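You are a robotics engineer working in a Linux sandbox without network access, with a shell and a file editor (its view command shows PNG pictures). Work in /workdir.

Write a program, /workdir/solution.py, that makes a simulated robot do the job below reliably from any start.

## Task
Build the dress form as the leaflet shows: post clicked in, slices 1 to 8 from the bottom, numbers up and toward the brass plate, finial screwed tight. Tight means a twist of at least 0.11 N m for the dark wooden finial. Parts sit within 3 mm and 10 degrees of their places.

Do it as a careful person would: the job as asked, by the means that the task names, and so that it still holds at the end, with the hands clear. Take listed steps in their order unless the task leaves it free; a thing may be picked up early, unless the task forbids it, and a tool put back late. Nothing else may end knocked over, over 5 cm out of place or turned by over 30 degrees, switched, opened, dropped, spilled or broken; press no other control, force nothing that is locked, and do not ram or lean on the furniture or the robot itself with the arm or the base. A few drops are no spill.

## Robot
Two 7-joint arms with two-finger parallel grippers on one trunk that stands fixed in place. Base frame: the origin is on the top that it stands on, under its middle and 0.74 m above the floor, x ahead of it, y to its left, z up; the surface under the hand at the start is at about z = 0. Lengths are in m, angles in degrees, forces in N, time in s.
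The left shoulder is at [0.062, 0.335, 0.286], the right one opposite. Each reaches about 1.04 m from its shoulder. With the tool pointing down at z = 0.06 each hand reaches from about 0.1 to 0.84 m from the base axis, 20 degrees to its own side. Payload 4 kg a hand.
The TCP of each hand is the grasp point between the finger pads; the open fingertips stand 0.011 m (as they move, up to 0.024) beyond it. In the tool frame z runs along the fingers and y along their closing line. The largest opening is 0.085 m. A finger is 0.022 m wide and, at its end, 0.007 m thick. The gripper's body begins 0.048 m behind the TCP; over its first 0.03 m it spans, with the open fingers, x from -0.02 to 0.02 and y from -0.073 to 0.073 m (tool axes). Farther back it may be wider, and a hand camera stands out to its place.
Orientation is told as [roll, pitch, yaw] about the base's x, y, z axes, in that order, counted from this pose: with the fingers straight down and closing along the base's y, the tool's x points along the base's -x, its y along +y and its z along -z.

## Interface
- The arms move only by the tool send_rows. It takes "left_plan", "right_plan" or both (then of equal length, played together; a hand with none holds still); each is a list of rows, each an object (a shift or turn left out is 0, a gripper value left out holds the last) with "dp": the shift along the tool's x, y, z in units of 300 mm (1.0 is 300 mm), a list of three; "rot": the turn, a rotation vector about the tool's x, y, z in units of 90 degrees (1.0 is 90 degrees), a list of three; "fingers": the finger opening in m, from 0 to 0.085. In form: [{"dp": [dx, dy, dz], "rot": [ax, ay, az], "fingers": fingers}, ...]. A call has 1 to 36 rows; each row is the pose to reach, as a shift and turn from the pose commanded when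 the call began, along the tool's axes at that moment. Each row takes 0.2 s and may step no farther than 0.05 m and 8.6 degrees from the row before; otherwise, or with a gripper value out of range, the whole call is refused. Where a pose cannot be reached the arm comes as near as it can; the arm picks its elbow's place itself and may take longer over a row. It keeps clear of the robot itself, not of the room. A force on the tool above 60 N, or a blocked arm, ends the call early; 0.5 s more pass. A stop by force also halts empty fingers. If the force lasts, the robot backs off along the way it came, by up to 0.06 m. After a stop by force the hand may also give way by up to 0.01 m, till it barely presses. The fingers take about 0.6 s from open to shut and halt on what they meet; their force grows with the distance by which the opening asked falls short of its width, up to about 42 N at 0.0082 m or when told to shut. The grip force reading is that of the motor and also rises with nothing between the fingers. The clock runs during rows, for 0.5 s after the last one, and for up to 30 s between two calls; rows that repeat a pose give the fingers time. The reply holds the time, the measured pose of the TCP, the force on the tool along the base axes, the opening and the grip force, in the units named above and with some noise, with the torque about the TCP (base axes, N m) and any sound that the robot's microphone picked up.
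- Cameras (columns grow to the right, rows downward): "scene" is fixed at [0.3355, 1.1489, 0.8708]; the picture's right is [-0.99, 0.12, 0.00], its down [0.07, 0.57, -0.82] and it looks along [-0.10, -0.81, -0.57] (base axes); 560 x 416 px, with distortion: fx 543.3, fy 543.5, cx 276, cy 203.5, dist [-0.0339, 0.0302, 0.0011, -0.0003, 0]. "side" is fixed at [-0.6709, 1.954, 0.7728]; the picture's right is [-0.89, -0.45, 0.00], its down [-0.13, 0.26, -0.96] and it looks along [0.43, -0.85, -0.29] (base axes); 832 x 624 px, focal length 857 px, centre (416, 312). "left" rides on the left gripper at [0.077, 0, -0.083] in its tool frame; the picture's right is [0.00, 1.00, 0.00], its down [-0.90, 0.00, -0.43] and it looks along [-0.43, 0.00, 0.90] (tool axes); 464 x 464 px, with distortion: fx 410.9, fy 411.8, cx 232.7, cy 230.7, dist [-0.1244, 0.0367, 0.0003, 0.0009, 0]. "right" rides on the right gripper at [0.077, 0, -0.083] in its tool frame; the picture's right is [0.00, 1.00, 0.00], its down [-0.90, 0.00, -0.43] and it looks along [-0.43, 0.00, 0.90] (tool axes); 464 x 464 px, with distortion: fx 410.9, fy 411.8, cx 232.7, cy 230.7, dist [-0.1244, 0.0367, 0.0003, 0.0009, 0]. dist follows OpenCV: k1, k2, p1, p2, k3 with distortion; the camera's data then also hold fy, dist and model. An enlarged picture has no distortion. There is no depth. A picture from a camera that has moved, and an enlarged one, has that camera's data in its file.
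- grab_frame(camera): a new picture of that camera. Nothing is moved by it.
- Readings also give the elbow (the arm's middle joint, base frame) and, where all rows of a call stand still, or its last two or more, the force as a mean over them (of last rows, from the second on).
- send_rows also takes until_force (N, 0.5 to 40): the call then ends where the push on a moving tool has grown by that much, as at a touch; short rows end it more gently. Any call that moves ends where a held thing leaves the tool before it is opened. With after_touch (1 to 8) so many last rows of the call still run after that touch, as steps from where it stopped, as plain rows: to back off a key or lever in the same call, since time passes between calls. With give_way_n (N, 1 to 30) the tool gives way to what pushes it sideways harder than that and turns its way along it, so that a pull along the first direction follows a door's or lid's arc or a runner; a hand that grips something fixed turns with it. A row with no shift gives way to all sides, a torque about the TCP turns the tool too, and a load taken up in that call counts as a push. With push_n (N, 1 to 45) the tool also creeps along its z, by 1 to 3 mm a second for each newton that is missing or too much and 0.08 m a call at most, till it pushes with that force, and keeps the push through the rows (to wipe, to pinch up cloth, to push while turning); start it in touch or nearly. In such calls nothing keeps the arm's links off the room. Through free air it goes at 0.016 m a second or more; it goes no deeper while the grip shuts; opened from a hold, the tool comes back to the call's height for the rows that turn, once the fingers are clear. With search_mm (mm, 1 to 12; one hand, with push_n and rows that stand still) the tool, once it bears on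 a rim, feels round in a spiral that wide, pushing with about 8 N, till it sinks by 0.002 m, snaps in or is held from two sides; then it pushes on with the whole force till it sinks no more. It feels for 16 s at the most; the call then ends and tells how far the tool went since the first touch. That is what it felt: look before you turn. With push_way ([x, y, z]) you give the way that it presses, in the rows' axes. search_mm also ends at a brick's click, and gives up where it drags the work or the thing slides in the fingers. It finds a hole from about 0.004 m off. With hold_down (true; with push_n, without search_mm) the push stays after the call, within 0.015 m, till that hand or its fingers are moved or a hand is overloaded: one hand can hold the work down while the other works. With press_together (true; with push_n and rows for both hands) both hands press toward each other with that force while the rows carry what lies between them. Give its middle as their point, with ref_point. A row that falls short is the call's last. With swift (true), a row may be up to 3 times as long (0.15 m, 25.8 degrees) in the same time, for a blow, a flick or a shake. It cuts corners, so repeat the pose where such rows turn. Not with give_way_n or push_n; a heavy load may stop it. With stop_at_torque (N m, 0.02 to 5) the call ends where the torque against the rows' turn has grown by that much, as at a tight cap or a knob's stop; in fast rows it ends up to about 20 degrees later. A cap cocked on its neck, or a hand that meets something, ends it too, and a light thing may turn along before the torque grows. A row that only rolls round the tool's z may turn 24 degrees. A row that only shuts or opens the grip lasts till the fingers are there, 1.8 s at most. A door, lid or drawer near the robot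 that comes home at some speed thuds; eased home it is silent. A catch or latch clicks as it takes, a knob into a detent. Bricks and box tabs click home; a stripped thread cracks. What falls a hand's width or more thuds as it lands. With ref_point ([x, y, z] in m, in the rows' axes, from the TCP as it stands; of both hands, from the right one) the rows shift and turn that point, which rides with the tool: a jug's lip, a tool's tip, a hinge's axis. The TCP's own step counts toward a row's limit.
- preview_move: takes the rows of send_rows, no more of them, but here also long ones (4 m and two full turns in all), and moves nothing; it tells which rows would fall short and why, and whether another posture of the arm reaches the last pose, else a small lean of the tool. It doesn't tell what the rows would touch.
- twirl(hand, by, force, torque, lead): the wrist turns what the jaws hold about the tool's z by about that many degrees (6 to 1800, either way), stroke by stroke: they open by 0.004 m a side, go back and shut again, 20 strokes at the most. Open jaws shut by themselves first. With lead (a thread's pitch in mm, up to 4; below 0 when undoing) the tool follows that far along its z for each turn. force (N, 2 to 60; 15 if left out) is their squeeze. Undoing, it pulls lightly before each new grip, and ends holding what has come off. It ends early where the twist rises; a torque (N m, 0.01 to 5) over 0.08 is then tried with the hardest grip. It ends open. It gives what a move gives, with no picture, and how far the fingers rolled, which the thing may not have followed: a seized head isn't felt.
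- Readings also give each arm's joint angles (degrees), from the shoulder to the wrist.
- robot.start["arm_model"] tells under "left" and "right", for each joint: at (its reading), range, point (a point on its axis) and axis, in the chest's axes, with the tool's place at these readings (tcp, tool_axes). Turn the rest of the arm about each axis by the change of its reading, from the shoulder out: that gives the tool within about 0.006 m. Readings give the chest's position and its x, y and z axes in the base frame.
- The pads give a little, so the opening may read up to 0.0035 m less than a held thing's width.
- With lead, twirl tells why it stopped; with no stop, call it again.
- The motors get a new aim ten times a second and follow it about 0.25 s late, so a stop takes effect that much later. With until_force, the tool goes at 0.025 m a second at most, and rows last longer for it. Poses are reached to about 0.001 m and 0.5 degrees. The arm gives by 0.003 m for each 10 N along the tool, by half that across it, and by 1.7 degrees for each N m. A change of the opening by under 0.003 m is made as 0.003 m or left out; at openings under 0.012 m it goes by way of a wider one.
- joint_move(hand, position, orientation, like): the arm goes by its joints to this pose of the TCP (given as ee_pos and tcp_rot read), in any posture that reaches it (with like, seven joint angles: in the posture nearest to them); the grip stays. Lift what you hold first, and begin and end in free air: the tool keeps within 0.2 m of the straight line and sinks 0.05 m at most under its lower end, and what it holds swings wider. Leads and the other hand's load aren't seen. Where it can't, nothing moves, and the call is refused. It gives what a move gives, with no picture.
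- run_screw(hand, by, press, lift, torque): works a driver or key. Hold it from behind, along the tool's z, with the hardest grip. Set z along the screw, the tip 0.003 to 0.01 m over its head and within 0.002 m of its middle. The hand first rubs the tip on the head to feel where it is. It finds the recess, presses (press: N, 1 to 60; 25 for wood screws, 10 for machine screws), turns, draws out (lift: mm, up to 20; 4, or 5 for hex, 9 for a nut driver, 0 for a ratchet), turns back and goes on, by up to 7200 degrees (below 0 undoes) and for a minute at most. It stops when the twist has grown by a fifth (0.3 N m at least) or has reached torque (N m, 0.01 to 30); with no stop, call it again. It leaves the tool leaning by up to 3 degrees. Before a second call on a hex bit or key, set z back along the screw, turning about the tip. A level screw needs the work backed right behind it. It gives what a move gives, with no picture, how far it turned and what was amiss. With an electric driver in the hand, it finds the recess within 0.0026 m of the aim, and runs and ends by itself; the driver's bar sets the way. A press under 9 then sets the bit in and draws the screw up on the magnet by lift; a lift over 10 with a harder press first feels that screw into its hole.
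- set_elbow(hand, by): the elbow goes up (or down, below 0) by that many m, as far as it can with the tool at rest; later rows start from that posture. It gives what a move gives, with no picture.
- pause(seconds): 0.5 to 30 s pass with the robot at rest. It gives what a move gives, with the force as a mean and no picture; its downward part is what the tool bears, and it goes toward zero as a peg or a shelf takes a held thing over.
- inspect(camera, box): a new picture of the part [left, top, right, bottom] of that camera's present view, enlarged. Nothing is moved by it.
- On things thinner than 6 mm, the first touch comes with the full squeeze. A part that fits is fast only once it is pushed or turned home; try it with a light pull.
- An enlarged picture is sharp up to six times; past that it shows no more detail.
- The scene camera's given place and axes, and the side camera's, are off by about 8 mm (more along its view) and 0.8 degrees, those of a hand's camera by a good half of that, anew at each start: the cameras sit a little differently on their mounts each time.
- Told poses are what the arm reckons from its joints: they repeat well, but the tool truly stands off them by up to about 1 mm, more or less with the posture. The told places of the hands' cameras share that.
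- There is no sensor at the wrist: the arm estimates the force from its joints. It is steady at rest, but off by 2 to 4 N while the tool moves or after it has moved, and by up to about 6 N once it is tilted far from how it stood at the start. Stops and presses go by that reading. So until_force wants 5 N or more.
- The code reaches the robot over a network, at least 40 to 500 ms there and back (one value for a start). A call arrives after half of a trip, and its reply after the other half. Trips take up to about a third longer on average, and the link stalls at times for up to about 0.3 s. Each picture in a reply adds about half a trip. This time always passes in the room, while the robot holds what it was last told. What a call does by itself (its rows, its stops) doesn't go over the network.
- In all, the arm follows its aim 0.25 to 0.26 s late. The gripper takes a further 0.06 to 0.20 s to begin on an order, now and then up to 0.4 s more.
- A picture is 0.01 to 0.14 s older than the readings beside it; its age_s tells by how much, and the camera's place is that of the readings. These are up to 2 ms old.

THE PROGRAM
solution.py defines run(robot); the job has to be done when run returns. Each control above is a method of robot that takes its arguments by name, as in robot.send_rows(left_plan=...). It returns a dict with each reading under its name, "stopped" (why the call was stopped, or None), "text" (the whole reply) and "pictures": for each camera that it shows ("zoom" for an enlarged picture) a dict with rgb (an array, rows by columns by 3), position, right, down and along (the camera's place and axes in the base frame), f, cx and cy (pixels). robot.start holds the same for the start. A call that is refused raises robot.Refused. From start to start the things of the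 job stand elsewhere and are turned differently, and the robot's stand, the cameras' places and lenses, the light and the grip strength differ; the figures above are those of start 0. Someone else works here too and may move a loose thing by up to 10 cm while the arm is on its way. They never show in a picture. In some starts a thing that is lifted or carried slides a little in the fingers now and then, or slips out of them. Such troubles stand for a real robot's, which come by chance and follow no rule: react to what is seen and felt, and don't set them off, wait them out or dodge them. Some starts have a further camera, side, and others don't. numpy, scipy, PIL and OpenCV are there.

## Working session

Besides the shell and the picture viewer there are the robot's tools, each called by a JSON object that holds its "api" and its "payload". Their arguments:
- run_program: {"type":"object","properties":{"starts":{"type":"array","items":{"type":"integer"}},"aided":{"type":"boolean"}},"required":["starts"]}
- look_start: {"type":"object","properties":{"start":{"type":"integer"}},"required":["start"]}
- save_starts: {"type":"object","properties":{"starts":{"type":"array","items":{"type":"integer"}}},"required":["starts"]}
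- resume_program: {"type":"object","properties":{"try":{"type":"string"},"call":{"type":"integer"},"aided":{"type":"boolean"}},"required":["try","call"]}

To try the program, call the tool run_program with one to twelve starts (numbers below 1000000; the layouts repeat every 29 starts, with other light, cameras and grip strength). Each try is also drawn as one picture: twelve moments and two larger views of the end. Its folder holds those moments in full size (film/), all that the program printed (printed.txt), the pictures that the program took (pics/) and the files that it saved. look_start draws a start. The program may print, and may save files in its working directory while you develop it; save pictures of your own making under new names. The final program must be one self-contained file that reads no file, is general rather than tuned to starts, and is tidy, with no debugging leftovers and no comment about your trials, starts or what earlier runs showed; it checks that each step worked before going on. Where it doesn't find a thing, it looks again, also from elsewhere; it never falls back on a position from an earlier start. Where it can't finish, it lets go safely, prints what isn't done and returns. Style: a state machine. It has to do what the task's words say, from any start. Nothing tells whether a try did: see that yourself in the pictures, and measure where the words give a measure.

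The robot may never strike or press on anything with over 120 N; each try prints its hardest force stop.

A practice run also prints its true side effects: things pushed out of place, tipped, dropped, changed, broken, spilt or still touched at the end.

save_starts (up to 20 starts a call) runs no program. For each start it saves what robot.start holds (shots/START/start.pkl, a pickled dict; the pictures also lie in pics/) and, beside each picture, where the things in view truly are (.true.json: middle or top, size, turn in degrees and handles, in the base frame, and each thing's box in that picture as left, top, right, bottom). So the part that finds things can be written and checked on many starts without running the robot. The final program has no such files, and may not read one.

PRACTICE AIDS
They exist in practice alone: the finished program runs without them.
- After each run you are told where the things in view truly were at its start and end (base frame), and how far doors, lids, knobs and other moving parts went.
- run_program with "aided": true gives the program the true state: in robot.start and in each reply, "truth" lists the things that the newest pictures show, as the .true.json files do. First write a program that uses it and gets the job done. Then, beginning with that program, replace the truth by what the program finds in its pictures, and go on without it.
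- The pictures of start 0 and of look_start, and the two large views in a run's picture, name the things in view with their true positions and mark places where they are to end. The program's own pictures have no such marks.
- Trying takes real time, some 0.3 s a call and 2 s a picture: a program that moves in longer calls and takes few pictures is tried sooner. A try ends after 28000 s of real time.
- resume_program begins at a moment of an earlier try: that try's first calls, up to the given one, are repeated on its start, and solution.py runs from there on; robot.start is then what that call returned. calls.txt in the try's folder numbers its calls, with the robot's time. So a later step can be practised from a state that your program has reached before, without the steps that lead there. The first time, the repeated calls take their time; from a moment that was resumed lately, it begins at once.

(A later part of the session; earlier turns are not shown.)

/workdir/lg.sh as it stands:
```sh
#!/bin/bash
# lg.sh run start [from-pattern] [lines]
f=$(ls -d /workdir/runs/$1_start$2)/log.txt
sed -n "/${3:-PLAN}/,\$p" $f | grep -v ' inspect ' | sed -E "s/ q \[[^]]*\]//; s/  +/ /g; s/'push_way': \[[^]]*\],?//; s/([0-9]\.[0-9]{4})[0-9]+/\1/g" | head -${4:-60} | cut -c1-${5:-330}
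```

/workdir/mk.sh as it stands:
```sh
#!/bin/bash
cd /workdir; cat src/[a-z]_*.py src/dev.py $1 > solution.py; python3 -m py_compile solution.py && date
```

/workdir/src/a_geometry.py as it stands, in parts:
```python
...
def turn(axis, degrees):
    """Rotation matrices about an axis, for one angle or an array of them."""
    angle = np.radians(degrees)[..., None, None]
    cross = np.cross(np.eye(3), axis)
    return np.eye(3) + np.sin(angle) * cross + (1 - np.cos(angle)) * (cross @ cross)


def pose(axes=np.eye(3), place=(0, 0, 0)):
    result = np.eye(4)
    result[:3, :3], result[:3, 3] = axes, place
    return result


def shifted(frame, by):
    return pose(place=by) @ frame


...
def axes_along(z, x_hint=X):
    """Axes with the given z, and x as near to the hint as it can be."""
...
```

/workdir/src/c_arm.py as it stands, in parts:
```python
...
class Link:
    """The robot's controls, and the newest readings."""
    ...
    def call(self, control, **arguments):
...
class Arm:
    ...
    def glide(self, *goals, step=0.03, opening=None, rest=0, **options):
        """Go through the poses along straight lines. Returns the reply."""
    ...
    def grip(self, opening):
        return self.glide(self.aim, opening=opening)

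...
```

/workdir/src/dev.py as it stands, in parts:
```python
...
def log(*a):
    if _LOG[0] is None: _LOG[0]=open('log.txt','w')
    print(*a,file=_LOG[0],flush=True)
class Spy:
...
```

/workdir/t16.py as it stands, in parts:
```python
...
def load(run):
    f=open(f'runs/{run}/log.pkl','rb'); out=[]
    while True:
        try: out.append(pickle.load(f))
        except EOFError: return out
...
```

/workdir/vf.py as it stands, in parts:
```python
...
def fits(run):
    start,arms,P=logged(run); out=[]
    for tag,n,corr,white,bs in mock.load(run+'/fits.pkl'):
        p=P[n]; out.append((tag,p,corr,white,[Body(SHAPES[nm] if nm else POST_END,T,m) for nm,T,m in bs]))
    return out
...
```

```bash
cd /workdir; grep -hE "^(PLAN|SEATED|blocked|TROUBLE|put)|heard|REFUSED" runs/014_start19/log.txt | cut -c1-160 | tail -22; echo; ./lg.sh 014 19 'PLAN finial' 40 700;  echo; ./lg.sh 014 9 'PLAN sleeve' 36 200
```

```text
PLAN slice 2 right lean -40 cost 27 rest None [-2.9033  1.     21.9892] 0.074
SEATED slice 2 0.72 [-0.1609 -0.7894  0.275 ] [ 0.1723 -0.1309 -0.3831]
PLAN slice 3 right lean -40 cost 25 rest None [-3.5186  1.     22.7226] 0.0688
SEATED slice 3 0.74 [ 0.1642 -1.1627  0.2441] [-0.2191 -0.4086 -0.586 ]
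PLAN slice 4 right lean -40 cost 40 rest None [-4.1988 -1.6    23.5332] 0.0624
SEATED slice 4 0.71 [-0.0182 -0.7379  0.2828] [-0.3897 -0.0343 -0.2155]
PLAN slice 5 right lean -40 cost 44 rest None [-3.1228 -4.     22.2509] 0.07220000000000001
SEATED slice 5 0.75 [ 0.6227 -1.258   0.073 ] [ 0.1801 -0.0755  0.2887]
PLAN slice 6 right lean -40 cost 25 rest None [-3.1228 -4.     22.2509] 0.07220000000000001
SEATED slice 6 0.77 [-0.0142 -0.822   0.204 ] [-0.2611 -0.0538  0.584 ]
PLAN slice 7 left lean 15 cost 81 rest None [-3.9312 -3.1    28.6715] 0.0704
SEATED slice 7 0.79 [-0.0372 -0.3008 -0.0167] [-2.3055  1.9121  0.4002]
PLAN slice 8 left lean 0 cost 19 rest None [ 0.      0.     21.3519] 0.0603
SEATED slice 8 0.59 [ 0.0779 -0.4637  0.908 ] [-1.0651  0.7218 -0.3046]
PLAN neck right lean 5 cost 25 rest None [ 0.7738  0.     24.2541] 0.0442
SEATED neck 0.82 [-0.2383  0.1887 -0.3787] [-0.0332  0.0748 -0.5115]
PLAN disc right lean 15 cost 2 rest None [ 3.9719  0.     18.3436] 0.048100000000000004
SEATED disc 0.86 [ 0.2336 -0.1295 -1.247 ] [-0.3695 -5.436  -0.0081]
PLAN finial right lean 55 cost 222 rest [0.28   0.0965 0.008 ] [20.4068  0.     29.5377] 0.044
put down 0.73 [0.2767 0.0969 0.0195] 21.321443131626136
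PLAN finial left lean 0 cost 1 rest None [ 0.4419  0.     32.4315] 0.044
SEATED finial 0.69 [0.5315 0.4806 5.9837] [-0.508  -3.3812 -0.2304]

PLAN finial right lean 55 cost 222 rest [0.28 0.0965 0.008 ] [20.4068 0. 29.5377] 0.044
 346 send_ r 679.5 [0.2679, -0.1432, 0.3153] [0.4, 14.2, -81.6] F [0.0, -1.0, -1.5] w 0.0445 0.0 
 347 joint r 684.1 [0.4437, -0.2712, 0.1019] [-25.3, -37.7, 156.7] F [1.3, -0.4, 0.7] w 0.0445 0.1 dq 0 
look 0.69 [ 0.0554 -2.6896 -0.5112] [-2.0222 -2.3954 -1.7549] tilt 92
 349 send_ r 685.2 [0.4398, -0.2588, 0.0761] [-24.3, -34.5, 154.8] F [1.1, -1.4, 0.4] w 0.0445 0.0 
 350 send_ r 687.5 [0.4386, -0.2399, 0.0407] [-24.3, -34.5, 154.8] F [1.3, -1.6, 0.1] w 0.0445 0.2 {'until_force': 7.0} 
 351 send_ r 689.2 [0.4384, -0.2404, 0.0407] [-24.2, -34.5, 154.4] F [2.8, -0.8, 0.7] w 0.0272 42.6 
 352 send_ r 691.2 [0.4378, -0.2408, 0.1108] [-24.2, -34.4, 154.4] F [2.0, -0.5, -0.9] w 0.0272 42.4 
in hand 0.8 [-0.377 -0.471 1.0076] [-0.2819 2.5875 0.8353]
 354 joint r 693.8 [0.4084, -0.1762, 0.1572] [-29.4, -15.6, -156.2] F [1.9, -0.4, 0.2] w 0.0272 42.3 dq 1 
 355 joint r 696.9 [0.449, -0.1363, 0.1233] [-33.6, 9.3, -127.3] F [1.1, -1.1, 0.4] w 0.0272 42.6 dq 3 
 356 joint r 701.4 [0.298, 0.0867, 0.1094] [0.4, 52.4, -29.7] F [2.8, -1.2, 1.8] w 0.0272 42.8 dq 3 
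in hand 0.86 [ 0.0201 0.6417 -0.4061] [ 0.2154 -0.5615 -1.1913]
 358 send_ r 702.6 [0.2985, 0.086, 0.0502] [-0.2, 53.1, -30.2] F [1.6, -1.6, 1.1] w 0.0272 42.5 
 359 send_ r 704.6 [0.2978, 0.0862, 0.0384] [-0.2, 53.1, -30.1] F [1.2, -1.6, 2.4] w 0.0272 42.3 {'until_force': 7.0} 
 360 send_ r 705.7 [0.2977, 0.0861, 0.0383] [-0.2, 53.1, -30.1] F [1.2, -0.9, -0.4] w 0.0375 0.1 
 361 send_ r 706.9 [0.3248, 0.0705, 0.1012] [0.0, 52.9, -30.1] F [1.1, -0.9, -0.6] w 0.0375 0.0 
put down 0.73 [0.2767 0.0969 0.0195] 21.3214
PLAN finial left lean 0 cost 1 rest None [ 0.4419 0. 32.4315] 0.044
 363 send_ l 710.4 [0.34, 0.4002, 0.6599] [-0.1, 55.0, 179.7] F [1.5, -0.1, -1.3] w 0.0437 0.1 
 364 joint r 713.4 [0.5501, -0.2575, 0.3933] [0.8, 41.0, -104.4] F [-0.2, -1.1, -1.2] w 0.0375 0.1 dq 0 
 365 joint r 716.4 [0.3403, -0.5035, 0.6597] [-0.1, 55.2, 179.7] F [-2.6, -1.3, -1.8] w 0.0375 0.2 dq 2 
 366 joint l 718.8 [0.467, 0.2416, 0.3756] [18.8, 13.8, -176.4] F [1.7, -0.4, 1.9] w 0.0437 0.1 dq 4 
 367 joint l 721.0 [0.294, 0.0958, 0.1021] [-0.1, -21.5, 175.4] F [1.1, 0.3, 1.5] w 0.0437 0.1 dq 1 
look 0.54 [-2.9013 1.0448 0.2485] [-1.1834 -0.4967 0.4447] tilt 21
 369 send_ l 722.3 [0.2865, 0.0984, 0.0734] [1.2, -20.9, 175.4] F [2.5, -0.6, 0.6] w 0.044 0.0 
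 370 send_ l 724.5 [0.2787, 0.0975, 0.0341] [1.2, -20.9, 175.3] F [1.4, -0.3, 2.1] w 0.0437 0.0 {'until_force': 7.0} 
 371 send_ l 726.3 [0.279, 0.0978, 0.0348] [1.1, -20.9, 175.4] F [-0.3, -0.6, 4.7] w 0.0277 42.9 
 372 send_ l 728.1 [0.2786, 0.0981, 0.1045] [1.1, -20.9, 175.4] F [1.5, 0.7, -0.3] w 0.0277 42.2 
in hand 0.54 [ 0.5457 -0.0833 -4.3904] [ 0.3495 13.0206 0.2018]
 374 joint l 731.4 [0.3476, -0.1204, 0.3399] [14.6, -6.5, -168.3] F [0.7, -1.5, -1.1] w 0.0277 42.6 dq 1 
 375 joint l 733.0 [0.2418, -0.1286, 0.2946] [-0.3, -12.8, -161.7] F [1.3, -1.0, 2.0] w 0.0277 42.5 dq 1 
in hand 0.81 [ 3.4791 -0.2371 -3.3188] [-1.2682 7.5346 -0.232 ]
top 0.64 [0.7371 0.644 0.0081]
 378 send_ l 734.4 [0.263, -0.1213, 0.2935] [0.9, -20.5, -162.2] F [0.6, -0.5, 0.7] w 0.0277 43.3 
in hand 0.81 [ 0.5222 -0.4216 0.9854] [ 0.2704 -0.1545 0.927 ]
 380 send_ l 735.8 [0.2633, -0.1215, 0.2766] [0.6, -20.3, -162.0] F [0.9, 1.0, 2.7] w 0.0277 42.6 
 381 send_ l 736.8 [0.2635, -0.1217, 0.2755] [0.6, -20.3, -162.0] F [1.0, 0.9, 1.5] w 0.0277 43.0 {'until_force': 7.0} 
 382 send_ l 739.0 [0.2631, -0.1214, 0.2702] [0.7, -20.3, -162.0] F [-0.4, 2.1, 2.4] w 0.0277 42.6 {'until_force': 7.0} ["stopped in row 8 (left hand): the force on the tool changed by as much as was asked; the commanded pose now lies on the row's line, as far along as the tool got"]
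finial at [ 0.2645 -0.1203 0.2433]

PLAN sleeve left lean -40 cost 11 rest None [-5.5774 0. 27.1762] 0.0461
 102 send_ l 217.2 [0.2874, -0.1659, 0.1624] [0.0, -29.6, -87.4] F [-2.6, -1.1, -0.1] w 0.0459 0.0 
 103 joint l 221.1 [0.4453, 0.021, 0.1009] [0.0, -39.7, -80.0] F [-2.6, -1.8, -0.9] w 0.0459 0.1 dq 2 
look 0.92 [-1.2985 1.8573 0. ] [0. 0. 0.] tilt 0
 105 send_ l 222.3 [0.4466, 0.0123, 0.073] [0.0, -39.8, -80.0] F [-1.2, 0.5, 1.8] w 0.0459 0.0 
 106 send_ l 224.6 [0.4488, -0.0007, 0.0352] [0.0, -39.7, -80.0] F [-0.9, 0.8, 0.5] w 0.0459 0.0 {'until_force': 7.0} 
 107 send_ l 226.4 [0.4488, -0.0007, 0.0351] [0.0, -39.7, -80.0] F [-0.8, 0.8, 0.6] w 0.03 40.4 
 108 send_ l 228.2 [0.4488, -0.0009, 0.1055] [0.1, -39.7, -80.1] F [-2.2, -0.2, -0.4] w 0.03 40.6 
in hand 0.88 [-0.3756 -0.0854 -0.4847] [ 0.0044 -0.2267 -0.063 ]
 REFUSED joint_move it found no way there; nothing moved
 110 joint l 231.8 [0.4535, -0.1598, 0.1797] [8.4, -41.8, -69.9] F [1.2, 0.8, -0.3] w 0.03 40.7 dq 1 
 111 joint l 234.9 [0.3023, -0.2262, 0.2945] [-0.1, -39.7, -47.3] F [-0.6, -0.5, 0.6] w 0.03 40.2 dq 0 
in hand 0.87 [0.3051 0.2575 0.2799] [-0.0304 -0.2347 -0.6759]
top 0.73 [-1.785 0.9797 0.0138]
 114 send_ l 236.3 [0.2852, -0.2085, 0.294] [-0.1, -39.8, -47.3] F [1.0, 0.7, -0.8] w 0.03 40.0 
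in hand 0.92 [-0.204 -0.0684 -0.302 ] [-0.0077 -0.0585 -0.4024]
 116 send_ l 237.9 [0.2844, -0.2085, 0.2756] [-0.1, -39.7, -47.4] F [-0.5, 1.6, 0.0] w 0.03 40.5 
 117 send_ l 242.9 [0.2852, -0.2083, 0.2432] [-0.1, -39.7, -47.4] F [-0.7, 0.6, 0.7] w 0.03 40.6 {'until_force': 7.0} 
 118 send_ l 250.8 [0.285, -0.2082, 0.0676] [-0.1, -39.7, -47.3] F [1.3, 2.1, 0.9] w 0.03 40.3 {'until_force': 7.0} 
 119 send_ l 251.8 [0.2852, -0.2082, 0.0591] [-0.1, -39.8, -47.3] F [-1.2, -0.8, 1.1] w 0.03 40.6 {'until_force': 7.0} 
 120 send_ l 252.9 [0.2855, -0.2082, 0.0578] [0.0, -39.2, -47.4] F [-0.4, -1.0, -1.9] w 0.0408 0.1 
 121 send_ l 254.6 [0.255, -0.1753, 0.1119] [0.0, -39.3, -47.4] F [0.1, 1.2, -1.6] w 0.0408 0.1 
SEATED sleeve 0.9 [ 0.4693 -0.1801 0.2726] [-0.1371 -0.1141 -0.18 ]
PLAN slice 1 right lean 55 cost 143 rest None [ 7.7956 1. 20.5578] 0.074
 123 send_ r 256.3 [0.34, -0.594, 0.6601] [0.1, 55.2, 180.0] F [-0.7, 0.6, 1.4] w 0.074 0.0 
TROUBLE slice 1 no clear way for the left arm
PLAN slice 1 right lean 55 cost 143 rest None [ 7.7956 1. 20.5578] 0.074
 124 send_ r 262.7 [0.3401, -0.594, 0.6601] [0.1, 55.2, 180.0] F [-0.8, 0.7, 1.4] w 0.074 0.1 
TROUBLE slice 1 no clear way for the left arm
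PLAN slice 1 right lean 55 cost 143 rest None [ 7.7956 1. 20.5578] 0.074
 125 send_ r 269.1 [0.3401, -0.594, 0.66] [0.1, 55.2, 180.0] F [-0.7, 0.7, 1.3] w 0.074 0.1 
TROUBLE slice 1 no clear way for the left arm
PLAN slice 1 right lean 55 cost 143 rest None [ 7.7956 1. 20.5578] 0.074
 126 send_ r 275.5 [0.3401, -0.594, 0.66] [0.1, 55.2, 180.0] F [-0.7, 0.7, 1.4] w 0.074 0.0 
TROUBLE slice 1 no clear way for the left arm
PLAN slice 1 right lean 55 cost 143 rest None [ 7.7956 1. 20.5578] 0.074
```

View /workdir/runs/014_start19/film.png

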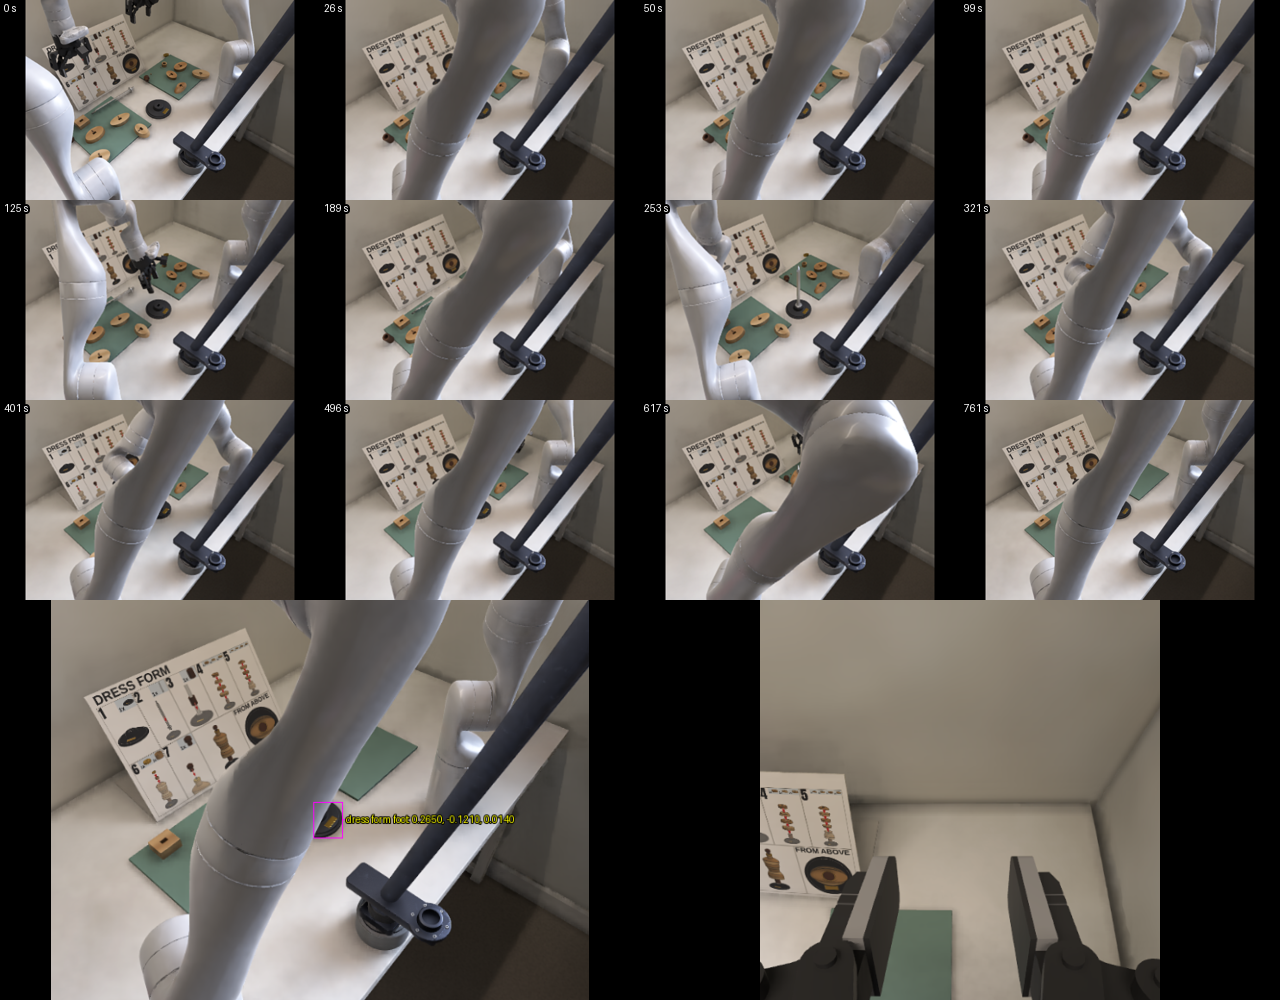

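```bash
cd /workdir && sed -n '/^finial at/,$p' runs/014_start19/log.txt | cut -c1-900; grep -n "" runs/014_start19/calls.txt | tail -14; tail -5 runs/014_start19/printed.txt; ls runs/014_start19 runs/014_start19/film
```

```text
finial at [ 0.2645 -0.1203  0.2433]
   383 twirl l 750.3 [0.2633, -0.121, 0.2701] [1.9, -20.5, -168.1] F [-0.1, 0.2, 1.6] w 0.0403 0.1 q [51, 31, -3, 74, -18, 81, -63] {'by': 1440, 'force': 20, 'torque': 0.16, 'lead': 1.0} ['fingers rolled: 2.0', 'strokes: 2', 'stopped: the twist at the wrist rose to the torque asked for']
finial at [ 0.2649 -0.1205  0.2432] the twist at the wrist rose to the torque asked for
   384 send_ l 751.7 [0.2633, -0.121, 0.2701] [1.9, -20.5, -168.1] F [-0.2, 0.0, 1.5] w 0.0375 0.1 q [51, 31, -3, 74, -18, 81, -62]  
   385 send_ l 753.3 [0.287, -0.1134, 0.3351] [1.9, -20.5, -168.1] F [0.5, -1.1, 3.1] w 0.0375 0.0 q [49, 30, -3, 63, -17, 93, -64]  
   386 inspect l [148, 122, 309, 283] pic 131
SEATED finial 0.69 [0.5315 0.4806 5.9837] [-0.508  -3.3812 -0.2304]
   387 joint l 757.0 [0.4458, 0.2142, 0.5341] [9.7, -34.2, -83.8] F [0.0, -2.0, 1.4] w 0.0375 0.0 q [-5, 2, 3, 73, -34, 94, -95] dq 5 
   388 joint l 760.4 [0.3396, 0.3994, 0.6602] [-0.2, -54.9, 0.4] F [-0.3, -0.4, 0.9] w 0.0375 0.0 q [-68, -26, 0, 82, -49, 94, -129] dq 2 
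375:375 733.0 s joint_move
376:376 733.2 s inspect
377:377 733.4 s inspect
378:378 734.4 s send_rows
379:379 734.5 s inspect
380:380 735.8 s send_rows
381:381 736.8 s send_rows
382:382 739.0 s send_rows
383:383 750.3 s twirl
384:384 751.7 s send_rows
385:385 753.3 s send_rows
386:386 753.4 s inspect
387:387 757.0 s joint_move
388:388 760.4 s joint_move
The dress form is built.
runs/014_start19:
calls.txt
film
film.png
fits.pkl
log.pkl
log.txt
pics
printed.txt
solution.py

runs/014_start19/film:
00_0s.png
01_26s.png
02_50s.png
03_99s.png
04_125s.png
05_189s.png
06_253s.png
07_321s.png
08_401s.png
09_496s.png
10_617s.png
11_761s.png
```

```bash
cd /workdir && cat vf.py; python3 - <<'E'
import pickle
f=open('/workdir/runs/014_start19/fits.pkl','rb'); n=0
L=[]
while True:
    try: L.append(pickle.load(f))
    except EOFError: break
print(len(L), [(i,l[0],l[1]) for i,l in enumerate(L)][-12:])
E
```

```text
"""vf.py run start first count [tag]: draw logged fits"""
from lab import *
import sys
def fits(run):
    start,arms,P=logged(run); out=[]
    for tag,n,corr,white,bs in mock.load(run+'/fits.pkl'):
        p=P[n]; out.append((tag,p,corr,white,[Body(SHAPES[nm] if nm else POST_END,T,m) for nm,T,m in bs]))
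    return out
def use(e): e[1].camera.correction,e[1].camera.white=e[2],e[3]; return e[1]
if __name__=='__main__':
    F=[e for e in fits(f'runs/{sys.argv[1]}_start{sys.argv[2]}') if len(sys.argv)<6 or e[0] in sys.argv[5].split(',')]; a=int(sys.argv[3]); ims=[]
    for e in F[a:][:int(sys.argv[4])]:
        im=draw(use(e),e[4],gain=1.2); cv2.putText(im,f'{e[0]} {e[1].n} {e[4][0].match:.2f}',(8,36),0,1.2,(0,255,255),2); ims.append(im)
    sheet(ims,'my/sheet.png',cols=min(len(ims),5),size=380 if len(ims)>3 else 500,gain=1); print(len(F))
81 [(69, 'top', 119), (70, 'hand', 120), (71, 'seated', 121), (72, 'look', 122), (73, 'hand', 123), (74, 'hand', 124), (75, 'look', 126), (76, 'hand', 127), (77, 'hand', 128), (78, 'top', 129), (79, 'hand', 130), (80, 'seated', 131)]
```

```bash
cd /workdir && python3 vf.py 014 19 71 10
```

```text
81
```

View /workdir/my/sheet.png

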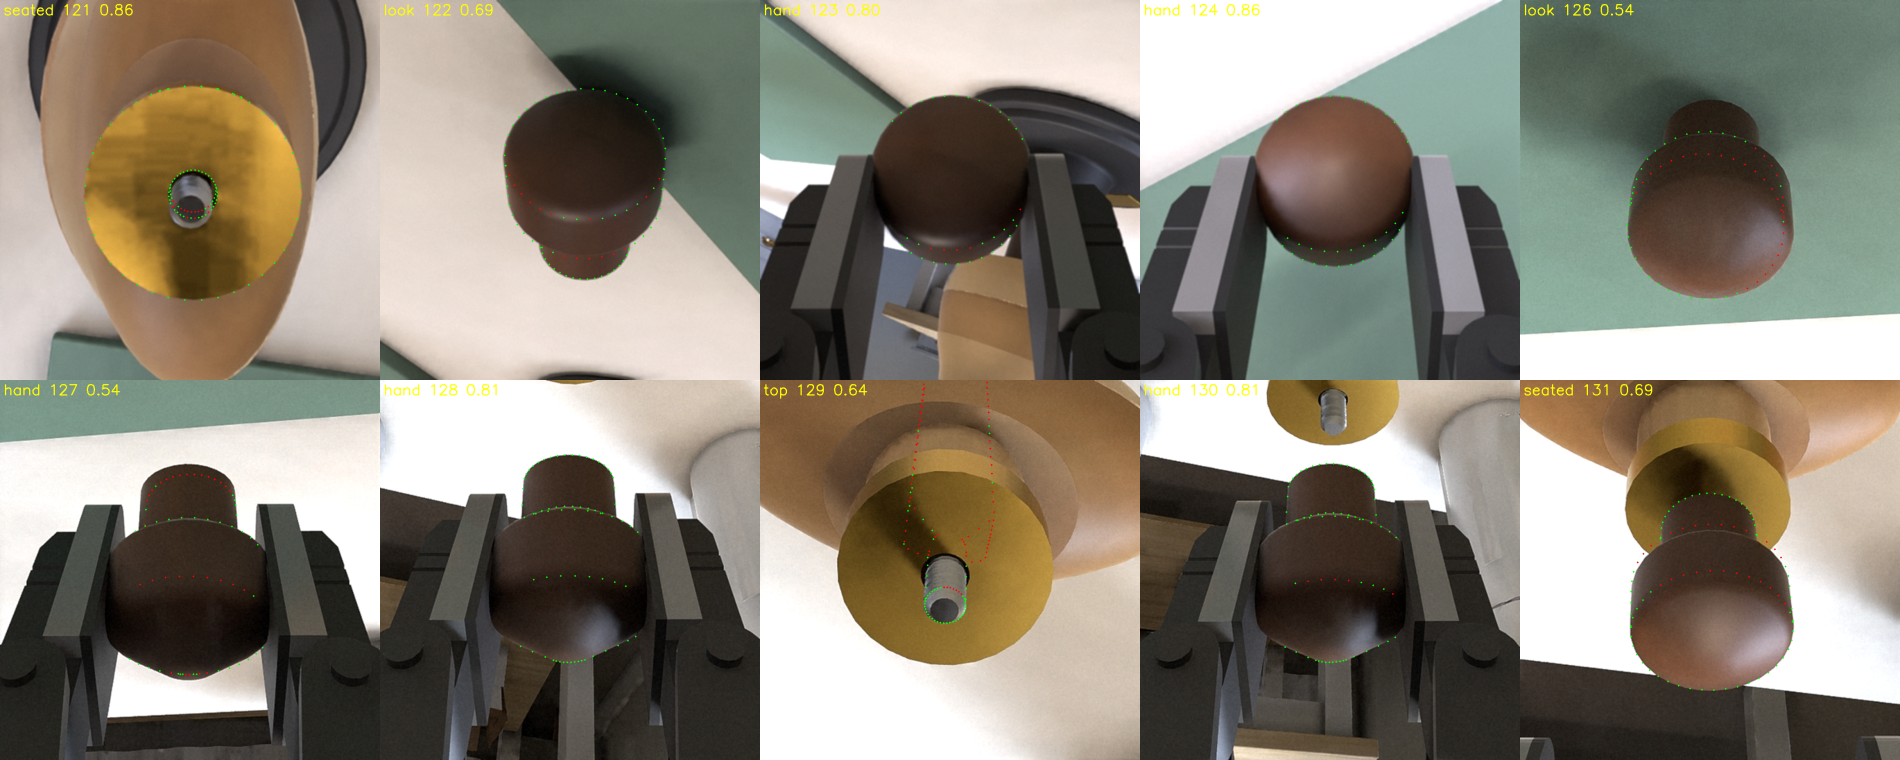

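```bash
cd /workdir && cat > x_twirl.py <<'E'

class Bare(Arm):
    def __init__(s, link, name):
        s.link, s.name = link, name; s.aim = s.tool
def run(robot):
    link = Link(Spy(robot)); arm = Bare(link, 'left')
    print('workdir readable', os.path.exists('/workdir/runs/014_start19/log.pkl'), list(robot.start)[:40])
    def tq(tag):
        r = link.call('pause', seconds=1); log(tag, 'torque', r['left_torque'], 'F', r['left_force'])
    def truth():
        r = link.call('grab_frame', camera='left') if False else robot.grab_frame(camera='left')
        for t in r.get('truth', []):
            if any(w in str(t.get('name', t)) for w in ('finial', 'foot')): log('TRUE', {k: v for k, v in t.items() if k in ('name', 'middle', 'turn', 'turned', 'top')})
    t = arm.tool
    axes = axes_along(-Z, t[:3, 0])
    goal = pose(axes, (0.2645, -0.1205, 0.2432 + 0.0324))
    arm.glide(shifted(goal, 0.05 * Z), opening=0.045); truth()
    arm.glide(goal, step=0.005, until_force=7); tq('open')
    for i in range(4):
        r = link.call('twirl', hand='left', by=900, force=12, torque=0.06, lead=1.0); arm.aim = arm.tool
        tq('after'); truth()
        if r['stopped']: break
    arm.grip(0.018); tq('gripped')
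    for i in range(8):
        arm.glide(arm.aim @ pose(turn(Z, 4))); tq(f'turn {4*i+4}')
        if abs(link.readings['left_torque'][2]) > 0.3: break
    truth()
    arm.grip(0.045); tq('open'); arm.glide(shifted(arm.aim, 0.06 * Z)); truth()
E
./mk.sh x_twirl.py
```

```text
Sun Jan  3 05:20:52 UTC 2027
```

{"api": "resume_program", "payload": {"try": "014_start19", "call": 385, "aided": true}}

```text
start 19: the program ran to its end; ended at 970 s after 36 calls; force stops 0; side effects: none; picture: runs/015_start19/film.png
truly, at the start (base frame, m): dress form foot middle [0.265, -0.122, 0.014], turned -82.0 degrees; long dark sleeve middle [0.421, 0.24, 0.022], turned 66.0 degrees; dress form slice middle [0.249, -0.437, 0.017], turned -152.0 degrees; dress form slice middle [0.361, 0.158, 0.017], turned 90.0 degrees; dress form slice middle [0.234, 0.019, 0.017], turned 176.0 degrees; dress form slice middle [0.356, -0.33, 0.017], turned 169.0 degrees; dress form slice middle [0.263, 0.211, 0.017], turned 66.0 degrees; dress form slice middle [0.366, -0.418, 0.017], turned 82.0 degrees; dress form slice middle [0.341, 0.041, 0.017], turned 79.0 degrees; dress form slice middle [0.27, -0.292, 0.017], turned -84.0 degrees; short pale neck middle [0.444, -0.378, 0.017], turned -108.0 degrees; brass neck disc middle [0.502, -0.464, 0.008], turned 1.0 degrees; flat metal post middle [0.45, -0.022, 0.015], turned 88.0 degrees; dark wooden finial middle [0.433, -0.226, 0.022], turned -10.0 degrees; post board middle [0.358, 0.095, 0.016], turned -90.0 degrees; dress form leaflet middle [0.613, -0.093, 0.133], turned -93.0 degrees
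truly, at the end (base frame, m): dress form foot middle [0.265, -0.121, 0.014], turned -83.0 degrees; long dark sleeve middle [0.266, -0.121, 0.05], turned -166.0 degrees; dress form slice middle [0.267, -0.122, 0.077], turned -83.0 degrees; dress form slice middle [0.266, -0.121, 0.095], turned -82.0 degrees; dress form slice middle [0.266, -0.121, 0.113], turned -83.0 degrees; dress form slice middle [0.263, -0.121, 0.131], turned -83.0 degrees; dress form slice middle [0.262, -0.121, 0.149], turned -81.0 degrees; dress form slice middle [0.261, -0.121, 0.166], turned -82.0 degrees; dress form slice middle [0.263, -0.122, 0.184], turned -82.0 degrees; dress form slice middle [0.265, -0.121, 0.202], turned -83.0 degrees; short pale neck middle [0.265, -0.121, 0.22], turned -73.0 degrees; brass neck disc middle [0.265, -0.121, 0.233], turned 94.0 degrees; flat metal post middle [0.265, -0.121, 0.128], turned 97.0 degrees; dark wooden finial middle [0.265, -0.121, 0.254], turned -13.0 degrees; post board middle [0.357, 0.092, 0.016], turned -89.0 degrees; finial board middle [0.357, -0.355, 0.009], turned -90.0 degrees
workdir readable True ['stopped', 'text', 't', 'left_ee_pos', 'left_tcp_rot', 'left_force', 'left_torque', 'left_width', 'left_grasp_force', 'left_joint angles', 'left_elbow', 'right_ee_pos', 'right_tcp_rot', 'right_force', 'right_torque', 'right_width', 'right_grasp_force', 'right_joint angles', 'right_elbow', "left joints allow a turn about the tool's z of", 'chest position', 'chest axes', 'truth', 'pictures', 'arm_model']
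```

```bash
cd /workdir && sed -E 's/ q \[[^]]*\]//' runs/015_start19/log.txt | grep -v ' pause ' | cut -c1-330; cat runs/015_start19/printed.txt | tail -3 | cut -c1-300
```

```text
   1 send_ l 754.5 [0.2645, -0.1205, 0.3254] [0.0, 0.4, -168.4] F [0.9, 0.1, 2.7] w 0.0456 0.0  
TRUE {'name': 'dress form foot'}
TRUE {'name': 'dark wooden finial'}
TRUE {'name': 'finial board'}
   2 send_ l 757.4 [0.264, -0.1207, 0.2758] [0.0, 0.3, -168.5] F [0.6, 1.1, 1.1] w 0.0456 0.1 {'until_force': 7} 
open torque [-0.19, 0.02, 0.06] F [0.7, 1.2, 0.8]
   4 twirl l 822.6 [0.2649, -0.1206, 0.2737] [-0.1, -0.1, 11.2] F [0.4, -0.5, 2.7] w 0.0409 0.1 {'by': 900, 'force': 12, 'torque': 0.06, 'lead': 1.0} ['fingers rolled: 900.0', 'strokes: 6']
after torque [0.04, 0.0, 0.17] F [0.5, -0.4, 2.6]
TRUE {'name': 'dress form foot'}
TRUE {'name': 'dark wooden finial'}
TRUE {'name': 'finial board'}
   6 twirl l 886.5 [0.2652, -0.1211, 0.2724] [0.1, 0.0, -89.1] F [0.8, 0.9, 2.3] w 0.0409 0.0 {'by': 900, 'force': 12, 'torque': 0.06, 'lead': 1.0} ['fingers rolled: 820.0', 'strokes: 6']
after torque [-0.04, 0.11, 0.01] F [0.9, 1.0, 2.1]
TRUE {'name': 'dress form foot'}
TRUE {'name': 'dark wooden finial'}
TRUE {'name': 'finial board'}
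   8 twirl l 941.0 [0.2647, -0.1203, 0.2716] [-1.1, 0.3, 66.7] F [0.9, -0.1, 3.3] w 0.0409 0.0 {'by': 900, 'force': 12, 'torque': 0.06, 'lead': 1.0} ['fingers rolled: 374.0', 'strokes: 5', 'stopped: the twist at the wrist rose to the torque asked for']
after torque [-0.05, 0.24, 0.09] F [0.8, -0.2, 3.3]
TRUE {'name': 'dress form foot'}
TRUE {'name': 'dark wooden finial'}
TRUE {'name': 'finial board'}
   10 send_ l 944.2 [0.2646, -0.1203, 0.2717] [-1.0, 0.3, 66.7] F [0.6, 0.0, 3.7] w 0.0277 35.6  
gripped torque [-0.06, 0.28, 0.09] F [0.8, 0.0, 3.6]
   12 send_ l 946.6 [0.2647, -0.1202, 0.2717] [-1.0, 0.3, 62.9] F [0.9, 0.1, 1.3] w 0.0277 35.9  
turn 4 torque [-0.01, 0.12, 0.01] F [1.3, 0.3, 1.4]
   14 send_ l 949.1 [0.2646, -0.1203, 0.2717] [-1.0, 0.3, 58.9] F [-0.6, 0.8, 1.6] w 0.0277 35.9  
turn 8 torque [-0.19, -0.2, 0.09] F [-0.6, 0.8, 1.3]
   16 send_ l 951.6 [0.2647, -0.1202, 0.2716] [-1.0, 0.3, 54.7] F [-0.2, -0.3, 1.9] w 0.0277 35.5  
turn 12 torque [-0.02, 0.01, 0.06] F [0.0, -0.2, 2.0]
   18 send_ l 954.1 [0.2646, -0.1203, 0.2716] [-1.1, 0.0, 50.9] F [1.5, 0.0, 2.2] w 0.0277 35.6  
turn 16 torque [-0.07, 0.17, 0.01] F [1.3, 0.1, 2.4]
   20 send_ l 956.5 [0.2647, -0.1203, 0.2716] [-1.0, -0.1, 46.9] F [0.4, -1.1, 0.9] w 0.0277 35.3  
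turn 20 torque [0.08, 0.14, -0.07] F [0.6, -0.9, 1.0]
   22 send_ l 959.0 [0.2647, -0.1203, 0.2716] [-1.0, -0.1, 42.8] F [0.5, 0.1, 1.7] w 0.0277 36.0  
turn 24 torque [0.07, -0.06, 0.01] F [0.3, 0.0, 1.7]
   24 send_ l 961.5 [0.2647, -0.1203, 0.2716] [-1.0, -0.1, 38.9] F [1.7, 0.0, 0.0] w 0.0277 35.4  
turn 28 torque [0.02, 0.12, 0.1] F [1.8, 0.2, -0.2]
   26 send_ l 963.9 [0.2647, -0.1203, 0.2716] [-1.0, -0.1, 34.9] F [2.2, 1.3, 1.2] w 0.0277 35.2  
turn 32 torque [-0.14, 0.16, 0.14] F [2.1, 1.5, 1.3]
TRUE {'name': 'dress form foot'}
TRUE {'name': 'dark wooden finial'}
TRUE {'name': 'finial board'}
   28 send_ l 966.9 [0.2647, -0.1203, 0.2715] [-1.0, -0.1, 34.9] F [1.9, 1.6, 1.2] w 0.0448 0.0  
open torque [-0.17, 0.16, 0.1] F [1.9, 1.6, 1.3]
   30 send_ l 969.6 [0.2652, -0.1205, 0.332] [-1.1, -0.1, 34.9] F [0.4, -0.8, 0.7] w 0.0448 0.1  
TRUE {'name': 'dress form foot'}
TRUE {'name': 'dark wooden finial'}
TRUE {'name': 'finial board'}
workdir readable True ['stopped', 'text', 't', 'left_ee_pos', 'left_tcp_rot', 'left_force', 'left_torque', 'left_width', 'left_grasp_force', 'left_joint angles', 'left_elbow', 'right_ee_pos', 'right_tcp_rot', 'right_force', 'right_torque', 'right_width', 'right_grasp_force', 'right_joint angles', 'r
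```

```bash
cd /workdir && python3 - <<'E'
import pickle,glob,json
f=open('runs/015_start19/log.pkl','rb'); L=[]
while True:
    try: L.append(pickle.load(f))
    except EOFError: break
print(L[0][2]['truth'][:2])
print([r['text'] for n,k,r in L if n=='twirl'][-1])
print([r['text'] for n,k,r in L if n=='pause'][-1])
for n,k,r in L:
    if isinstance(r,dict) and 'truth' in r:
        print(n,r['t'],[(t['name'][-6:],[v for kk,v in t.items() if kk.startswith(('mid','turn'))]) for t in r['truth'] if t['name'] in('dark wooden finial','dress form foot')])
E
```

```text
[{'name': 'dress form foot', 'centre': [0.265, -0.121, 0.014], 'size': [0.116, 0.116, 0.028], 'yaw': -82.0, 'tilt': 0, 'foot_top_z': [0.0, 0.028]}, {'name': 'long dark sleeve', 'centre': [0.266, -0.121, 0.05], 'size': [0.03, 0.03, 0.036], 'yaw': -165.0, 'tilt': 0, 'foot_top_z': [0.032, 0.068]}]
t: 941.0
left_ee_pos: [0.2647, -0.1203, 0.2716]
left_tcp_rot: [-1.1, 0.3, 66.7]
left_force: [0.9, -0.1, 3.3]
left_mean force: [0.89, -0.15, 3.27]
left_torque: [-0.07, 0.27, 0.08]
left_width: 0.0409
left_grasp_force: 0.0
left_joint angles: [48.8, 29.0, -27.9, 78.1, 14.3, 75.3, 36.2]
left_elbow: [0.1967, 0.1821, 0.6549]
right_ee_pos: [0.3402, -0.5034, 0.6597]
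right_tcp_rot: [-0.1, 55.2, 179.7]
right_force: [-2.6, -2.2, -1.9]
right_mean force: [-2.49, -1.98, -1.96]
right_torque: [0.38, -0.37, 0.36]
right_width: 0.0375
right_grasp_force: 0.1
right_joint angles: [-52.0, -16.1, 16.4, 77.9, -45.4, 90.8, 56.4]
right_elbow: [-0.015, -0.2431, 0.691]
chest position: [-0.0, -0.0002, 0.2859]
chest axes: [[1.0, 0.0, 0.0], [0.0, 1.0, 0.0], [0.0, 0.0, 1.0]]
fingers rolled: 374.0
strokes: 5
stopped: the twist at the wrist rose to the torque asked for
t: 968.6
left_ee_pos: [0.2647, -0.1203, 0.2716]
left_tcp_rot: [-1.0, -0.1, 34.9]
left_force: [1.9, 1.6, 1.3]
left_mean force: [1.87, 1.59, 1.22]
left_torque: [-0.17, 0.16, 0.1]
left_width: 0.0448
left_grasp_force: 0.1
left_joint angles: [44.5, 30.6, -35.6, 77.9, 18.3, 76.2, 64.8]
left_elbow: [0.2151, 0.1872, 0.65]
right_ee_pos: [0.3402, -0.5034, 0.6597]
right_tcp_rot: [-0.1, 55.2, 179.7]
right_force: [-2.5, -2.0, -2.1]
right_mean force: [-2.5, -1.93, -1.96]
right_torque: [0.37, -0.38, 0.34]
right_width: 0.0375
right_grasp_force: 0.0
right_joint angles: [-52.0, -16.1, 16.4, 77.9, -45.4, 90.8, 56.4]
right_elbow: [-0.015, -0.2431, 0.691]
chest position: [-0.0, -0.0002, 0.2859]
chest axes: [[1.0, 0.0, 0.0], [0.0, 1.0, 0.0], [0.0, 0.0, 1.0]]
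start 753.3 [('m foot', []), ('finial', [])]
send_rows 754.5 [('m foot', []), ('finial', [])]
send_rows 757.4 [('m foot', []), ('finial', [])]
pause 759.0 [('m foot', []), ('finial', [])]
twirl 822.6 [('m foot', []), ('finial', [])]
pause 824.3 [('m foot', []), ('finial', [])]
twirl 886.5 [('m foot', []), ('finial', [])]
pause 888.2 [('m foot', []), ('finial', [])]
twirl 941.0 [('m foot', []), ('finial', [])]
pause 942.7 [('m foot', []), ('finial', [])]
send_rows 944.2 [('m foot', []), ('finial', [])]
pause 945.8 [('m foot', []), ('finial', [])]
send_rows 946.6 [('m foot', []), ('finial', [])]
pause 948.3 [('m foot', []), ('finial', [])]
send_rows 949.1 [('m foot', []), ('finial', [])]
pause 950.7 [('m foot', []), ('finial', [])]
send_rows 951.6 [('m foot', []), ('finial', [])]
pause 953.3 [('m foot', []), ('finial', [])]
send_rows 954.1 [('m foot', []), ('finial', [])]
pause 955.7 [('m foot', []), ('finial', [])]
send_rows 956.5 [('m foot', []), ('finial', [])]
pause 958.2 [('m foot', []), ('finial', [])]
send_rows 959.0 [('m foot', []), ('finial', [])]
pause 960.6 [('m foot', []), ('finial', [])]
send_rows 961.5 [('m foot', []), ('finial', [])]
pause 963.1 [('m foot', []), ('finial', [])]
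send_rows 963.9 [('m foot', []), ('finial', [])]
pause 965.5 [('m foot', []), ('finial', [])]
send_rows 966.9 [('m foot', []), ('finial', [])]
pause 968.6 [('m foot', []), ('finial', [])]
send_rows 969.6 [('m foot', []), ('finial', [])]
```

```bash
cd /workdir && cat > tt.py <<'E'
import pickle,sys,numpy as np
def load(run):
    f=open(f'runs/{run}/log.pkl','rb'); L=[]
    while True:
        try: L.append(pickle.load(f))
        except EOFError: return L
if __name__=='__main__':
  last=None
  for n,k,r in load(sys.argv[1]):
    if isinstance(r,dict) and 'truth' in r and 'left_torque' in r:
        print(n[:5],r['t'],r['left_tcp_rot'][2],r['left_torque'][2],round(r['left_force'][2]),[(t['name'][-6:],t['centre'][2],t['yaw'],*[(a,b) for a,b in t.items() if a not in('name','centre','size','yaw','tilt','foot_top_z')]) for t in r['truth'] if t['name'] in('dark wooden finial','dress form foot')]) if n!='pause' else None
E
python3 tt.py 015_start19
```

```text
start 753.3 -168.1 -0.01 3 [('m foot', 0.014, -82.0), ('finial', 0.26, -37.0)]
send_ 754.5 -168.4 -0.03 3 [('m foot', 0.014, -82.0), ('finial', 0.26, -37.0)]
send_ 757.4 -168.5 0.07 1 [('m foot', 0.014, -82.0), ('finial', 0.26, -37.0)]
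twirl 822.6 11.2 0.17 3 [('m foot', 0.014, -82.0), ('finial', 0.257, 144.0)]
twirl 886.5 -89.1 0.03 2 [('m foot', 0.014, -82.0), ('finial', 0.255, 44.0)]
twirl 941.0 66.7 0.08 3 [('m foot', 0.014, -83.0), ('finial', 0.254, 19.0)]
send_ 944.2 66.7 0.1 4 [('m foot', 0.014, -83.0), ('finial', 0.254, 19.0)]
send_ 946.6 62.9 0.02 1 [('m foot', 0.014, -83.0), ('finial', 0.254, 15.0)]
send_ 949.1 58.9 0.15 2 [('m foot', 0.014, -83.0), ('finial', 0.254, 11.0)]
send_ 951.6 54.7 0.11 2 [('m foot', 0.014, -83.0), ('finial', 0.254, 7.0)]
send_ 954.1 50.9 0.04 2 [('m foot', 0.014, -83.0), ('finial', 0.254, 3.0)]
send_ 956.5 46.9 -0.07 1 [('m foot', 0.014, -83.0), ('finial', 0.254, -1.0)]
send_ 959.0 42.8 0.03 2 [('m foot', 0.014, -83.0), ('finial', 0.254, -5.0)]
send_ 961.5 38.9 0.12 0 [('m foot', 0.014, -83.0), ('finial', 0.254, -9.0)]
send_ 963.9 34.9 0.15 1 [('m foot', 0.014, -83.0), ('finial', 0.254, -13.0)]
send_ 966.9 34.9 0.11 1 [('m foot', 0.014, -83.0), ('finial', 0.254, -13.0)]
send_ 969.6 34.9 0.06 1 [('m foot', 0.014, -83.0), ('finial', 0.254, -13.0)]
```

```bash
cd /workdir && sed -n '384,402p' runs/015_start19/calls.txt; wc -l runs/015_start19/calls.txt; cat > x_twirl.py <<'E'

class Bare(Arm):
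    def __init__(s, link, name):
        s.link, s.name = link, name; s.aim = s.tool
def run(robot):
    link = Link(Spy(robot)); arm = Bare(link, 'left')
    def truth(): link.call('inspect', camera='left', box=[0,0,464,464])
    for torque in (0.08, 0.12, 0.16, 0.2, 0.25, 0.3, 0.4):
        r = link.call('twirl', hand='left', by=120, force=20, torque=torque, lead=1.0); arm.aim = arm.tool
        truth(); link.call('send_rows', left_plan=[{}])
    arm.glide(shifted(arm.aim, 0.06 * Z)); truth()
E
./mk.sh x_twirl.py
```

```text
384 751.7 s send_rows
385 753.3 s send_rows
386 754.5 s send_rows
387 754.7 s grab_frame
388 757.4 s send_rows
389 759.0 s pause
390 822.6 s twirl
391 824.3 s pause
392 824.4 s grab_frame
393 886.5 s twirl
394 888.2 s pause
395 888.3 s grab_frame
396 941.0 s twirl
397 942.7 s pause
398 942.9 s grab_frame
399 944.2 s send_rows
400 945.8 s pause
401 946.6 s send_rows
402 948.3 s pause
421 runs/015_start19/calls.txt
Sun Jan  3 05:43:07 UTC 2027
```

{"api": "resume_program", "payload": {"try": "015_start19", "call": 398, "aided": true}}

```text
start 19: the program ran to its end; ended at 1057 s after 23 calls; force stops 0; side effects: none; picture: runs/016_start19/film.png
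truly, at the start (base frame, m): dress form foot middle [0.265, -0.122, 0.014], turned -82.0 degrees; long dark sleeve middle [0.421, 0.24, 0.022], turned 66.0 degrees; dress form slice middle [0.249, -0.437, 0.017], turned -152.0 degrees; dress form slice middle [0.361, 0.158, 0.017], turned 90.0 degrees; dress form slice middle [0.234, 0.019, 0.017], turned 176.0 degrees; dress form slice middle [0.356, -0.33, 0.017], turned 169.0 degrees; dress form slice middle [0.263, 0.211, 0.017], turned 66.0 degrees; dress form slice middle [0.366, -0.418, 0.017], turned 82.0 degrees; dress form slice middle [0.341, 0.041, 0.017], turned 79.0 degrees; dress form slice middle [0.27, -0.292, 0.017], turned -84.0 degrees; short pale neck middle [0.444, -0.378, 0.017], turned -108.0 degrees; brass neck disc middle [0.502, -0.464, 0.008], turned 1.0 degrees; flat metal post middle [0.45, -0.022, 0.015], turned 88.0 degrees; dark wooden finial middle [0.433, -0.226, 0.022], turned -10.0 degrees; post board middle [0.358, 0.095, 0.016], turned -90.0 degrees; dress form leaflet middle [0.613, -0.093, 0.133], turned -93.0 degrees
truly, at the end (base frame, m): dress form foot middle [0.265, -0.129, 0.014], turned -163.0 degrees; long dark sleeve middle [0.265, -0.13, 0.05], turned 114.0 degrees; dress form slice middle [0.265, -0.131, 0.077], turned -163.0 degrees; dress form slice middle [0.266, -0.131, 0.095], turned -163.0 degrees; dress form slice middle [0.266, -0.131, 0.113], turned -163.0 degrees; dress form slice middle [0.265, -0.128, 0.131], turned -163.0 degrees; dress form slice middle [0.264, -0.126, 0.149], turned -161.0 degrees; dress form slice middle [0.264, -0.125, 0.166], turned -162.0 degrees; dress form slice middle [0.264, -0.127, 0.184], turned -163.0 degrees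; dress form slice middle [0.265, -0.13, 0.202], turned -165.0 degrees; short pale neck middle [0.265, -0.129, 0.22], turned -160.0 degrees; brass neck disc middle [0.266, -0.13, 0.233], turned -1.0 degrees; flat metal post middle [0.265, -0.129, 0.128], turned 17.0 degrees; dark wooden finial middle [0.265, -0.129, 0.254], turned 122.0 degrees; post board middle [0.357, 0.092, 0.016], turned -89.0 degrees; finial board middle [0.357, -0.355, 0.009], turned -90.0 degrees
```

```bash
cd /workdir; grep twirl runs/016_start19/log.txt | sed -E 's/ q \[[^]]*\]//' | cut -c1-300; python3 tt.py 016_start19 | grep -v ^send
```

```text
   1 twirl l 958.0 [0.2646, -0.1232, 0.2722] [-0.7, -0.9, 23.4] F [0.0, -0.7, 1.6] w 0.0403 0.1 {'by': 120, 'force': 20, 'torque': 0.08, 'lead': 1.0} ['fingers rolled: 40.0', 'strokes: 2', 'stopped: the twist at the wrist rose to the torque asked for']
   4 twirl l 973.7 [0.2641, -0.123, 0.272] [-1.0, -1.0, 22.5] F [-1.2, -0.2, 2.9] w 0.0392 0.2 {'by': 120, 'force': 20, 'torque': 0.12, 'lead': 1.0} ['fingers rolled: 27.0', 'strokes: 2', 'stopped: the twist at the wrist rose to the torque asked for']
   7 twirl l 987.9 [0.2643, -0.1228, 0.2721] [-0.9, -1.5, -5.0] F [0.1, 0.7, 0.8] w 0.0392 0.1 {'by': 120, 'force': 20, 'torque': 0.16, 'lead': 1.0} ['fingers rolled: 17.0', 'strokes: 2', 'stopped: the twist at the wrist rose to the torque asked for']
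   10 twirl l 1001.5 [0.2642, -0.1224, 0.2722] [-0.7, -1.5, -25.4] F [-0.4, 0.7, 1.0] w 0.0392 0.0 {'by': 120, 'force': 20, 'torque': 0.2, 'lead': 1.0} ['fingers rolled: 17.0', 'strokes: 2', 'stopped: the twist at the wrist rose to the torque asked for']
   13 twirl l 1014.5 [0.2644, -0.1223, 0.2724] [-0.5, -1.7, -40.5] F [0.6, 0.2, 0.9] w 0.0392 0.1 {'by': 120, 'force': 20, 'torque': 0.25, 'lead': 1.0} ['fingers rolled: 2.0', 'strokes: 2', 'stopped: the twist at the wrist rose to the torque asked for']
   16 twirl l 1027.4 [0.2644, -0.1223, 0.2724] [-0.4, -1.7, -51.7] F [1.1, -0.8, 0.9] w 0.0392 0.1 {'by': 120, 'force': 20, 'torque': 0.3, 'lead': 1.0} ['fingers rolled: 2.0', 'strokes: 2', 'stopped: the twist at the wrist rose to the torque asked for']
   19 twirl l 1054.8 [0.2616, -0.1255, 0.2725] [-0.5, -1.7, -53.2] F [1.2, -0.2, 1.6] w 0.0395 0.1 {'by': 120, 'force': 20, 'torque': 0.4, 'lead': 1.0} ['fingers rolled: 120.0', 'strokes: 3']
start 942.9 66.7 0.06 3 [('m foot', 0.014, -83.0), ('finial', 0.254, 19.0)]
twirl 958.0 23.4 -0.01 2 [('m foot', 0.014, -91.0), ('finial', 0.254, -29.0)]
twirl 973.7 22.5 -0.03 3 [('m foot', 0.014, -91.0), ('finial', 0.254, -67.0)]
twirl 987.9 -5.0 0.03 1 [('m foot', 0.014, -91.0), ('finial', 0.254, -92.0)]
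twirl 1001.5 -25.4 -0.05 1 [('m foot', 0.014, -91.0), ('finial', 0.254, -113.0)]
twirl 1014.5 -40.5 0.02 1 [('m foot', 0.014, -91.0), ('finial', 0.254, -129.0)]
twirl 1027.4 -51.7 -0.04 1 [('m foot', 0.014, -91.0), ('finial', 0.254, -142.0)]
twirl 1054.8 -53.2 0.14 2 [('m foot', 0.014, -163.0), ('finial', 0.254, 122.0)]
```

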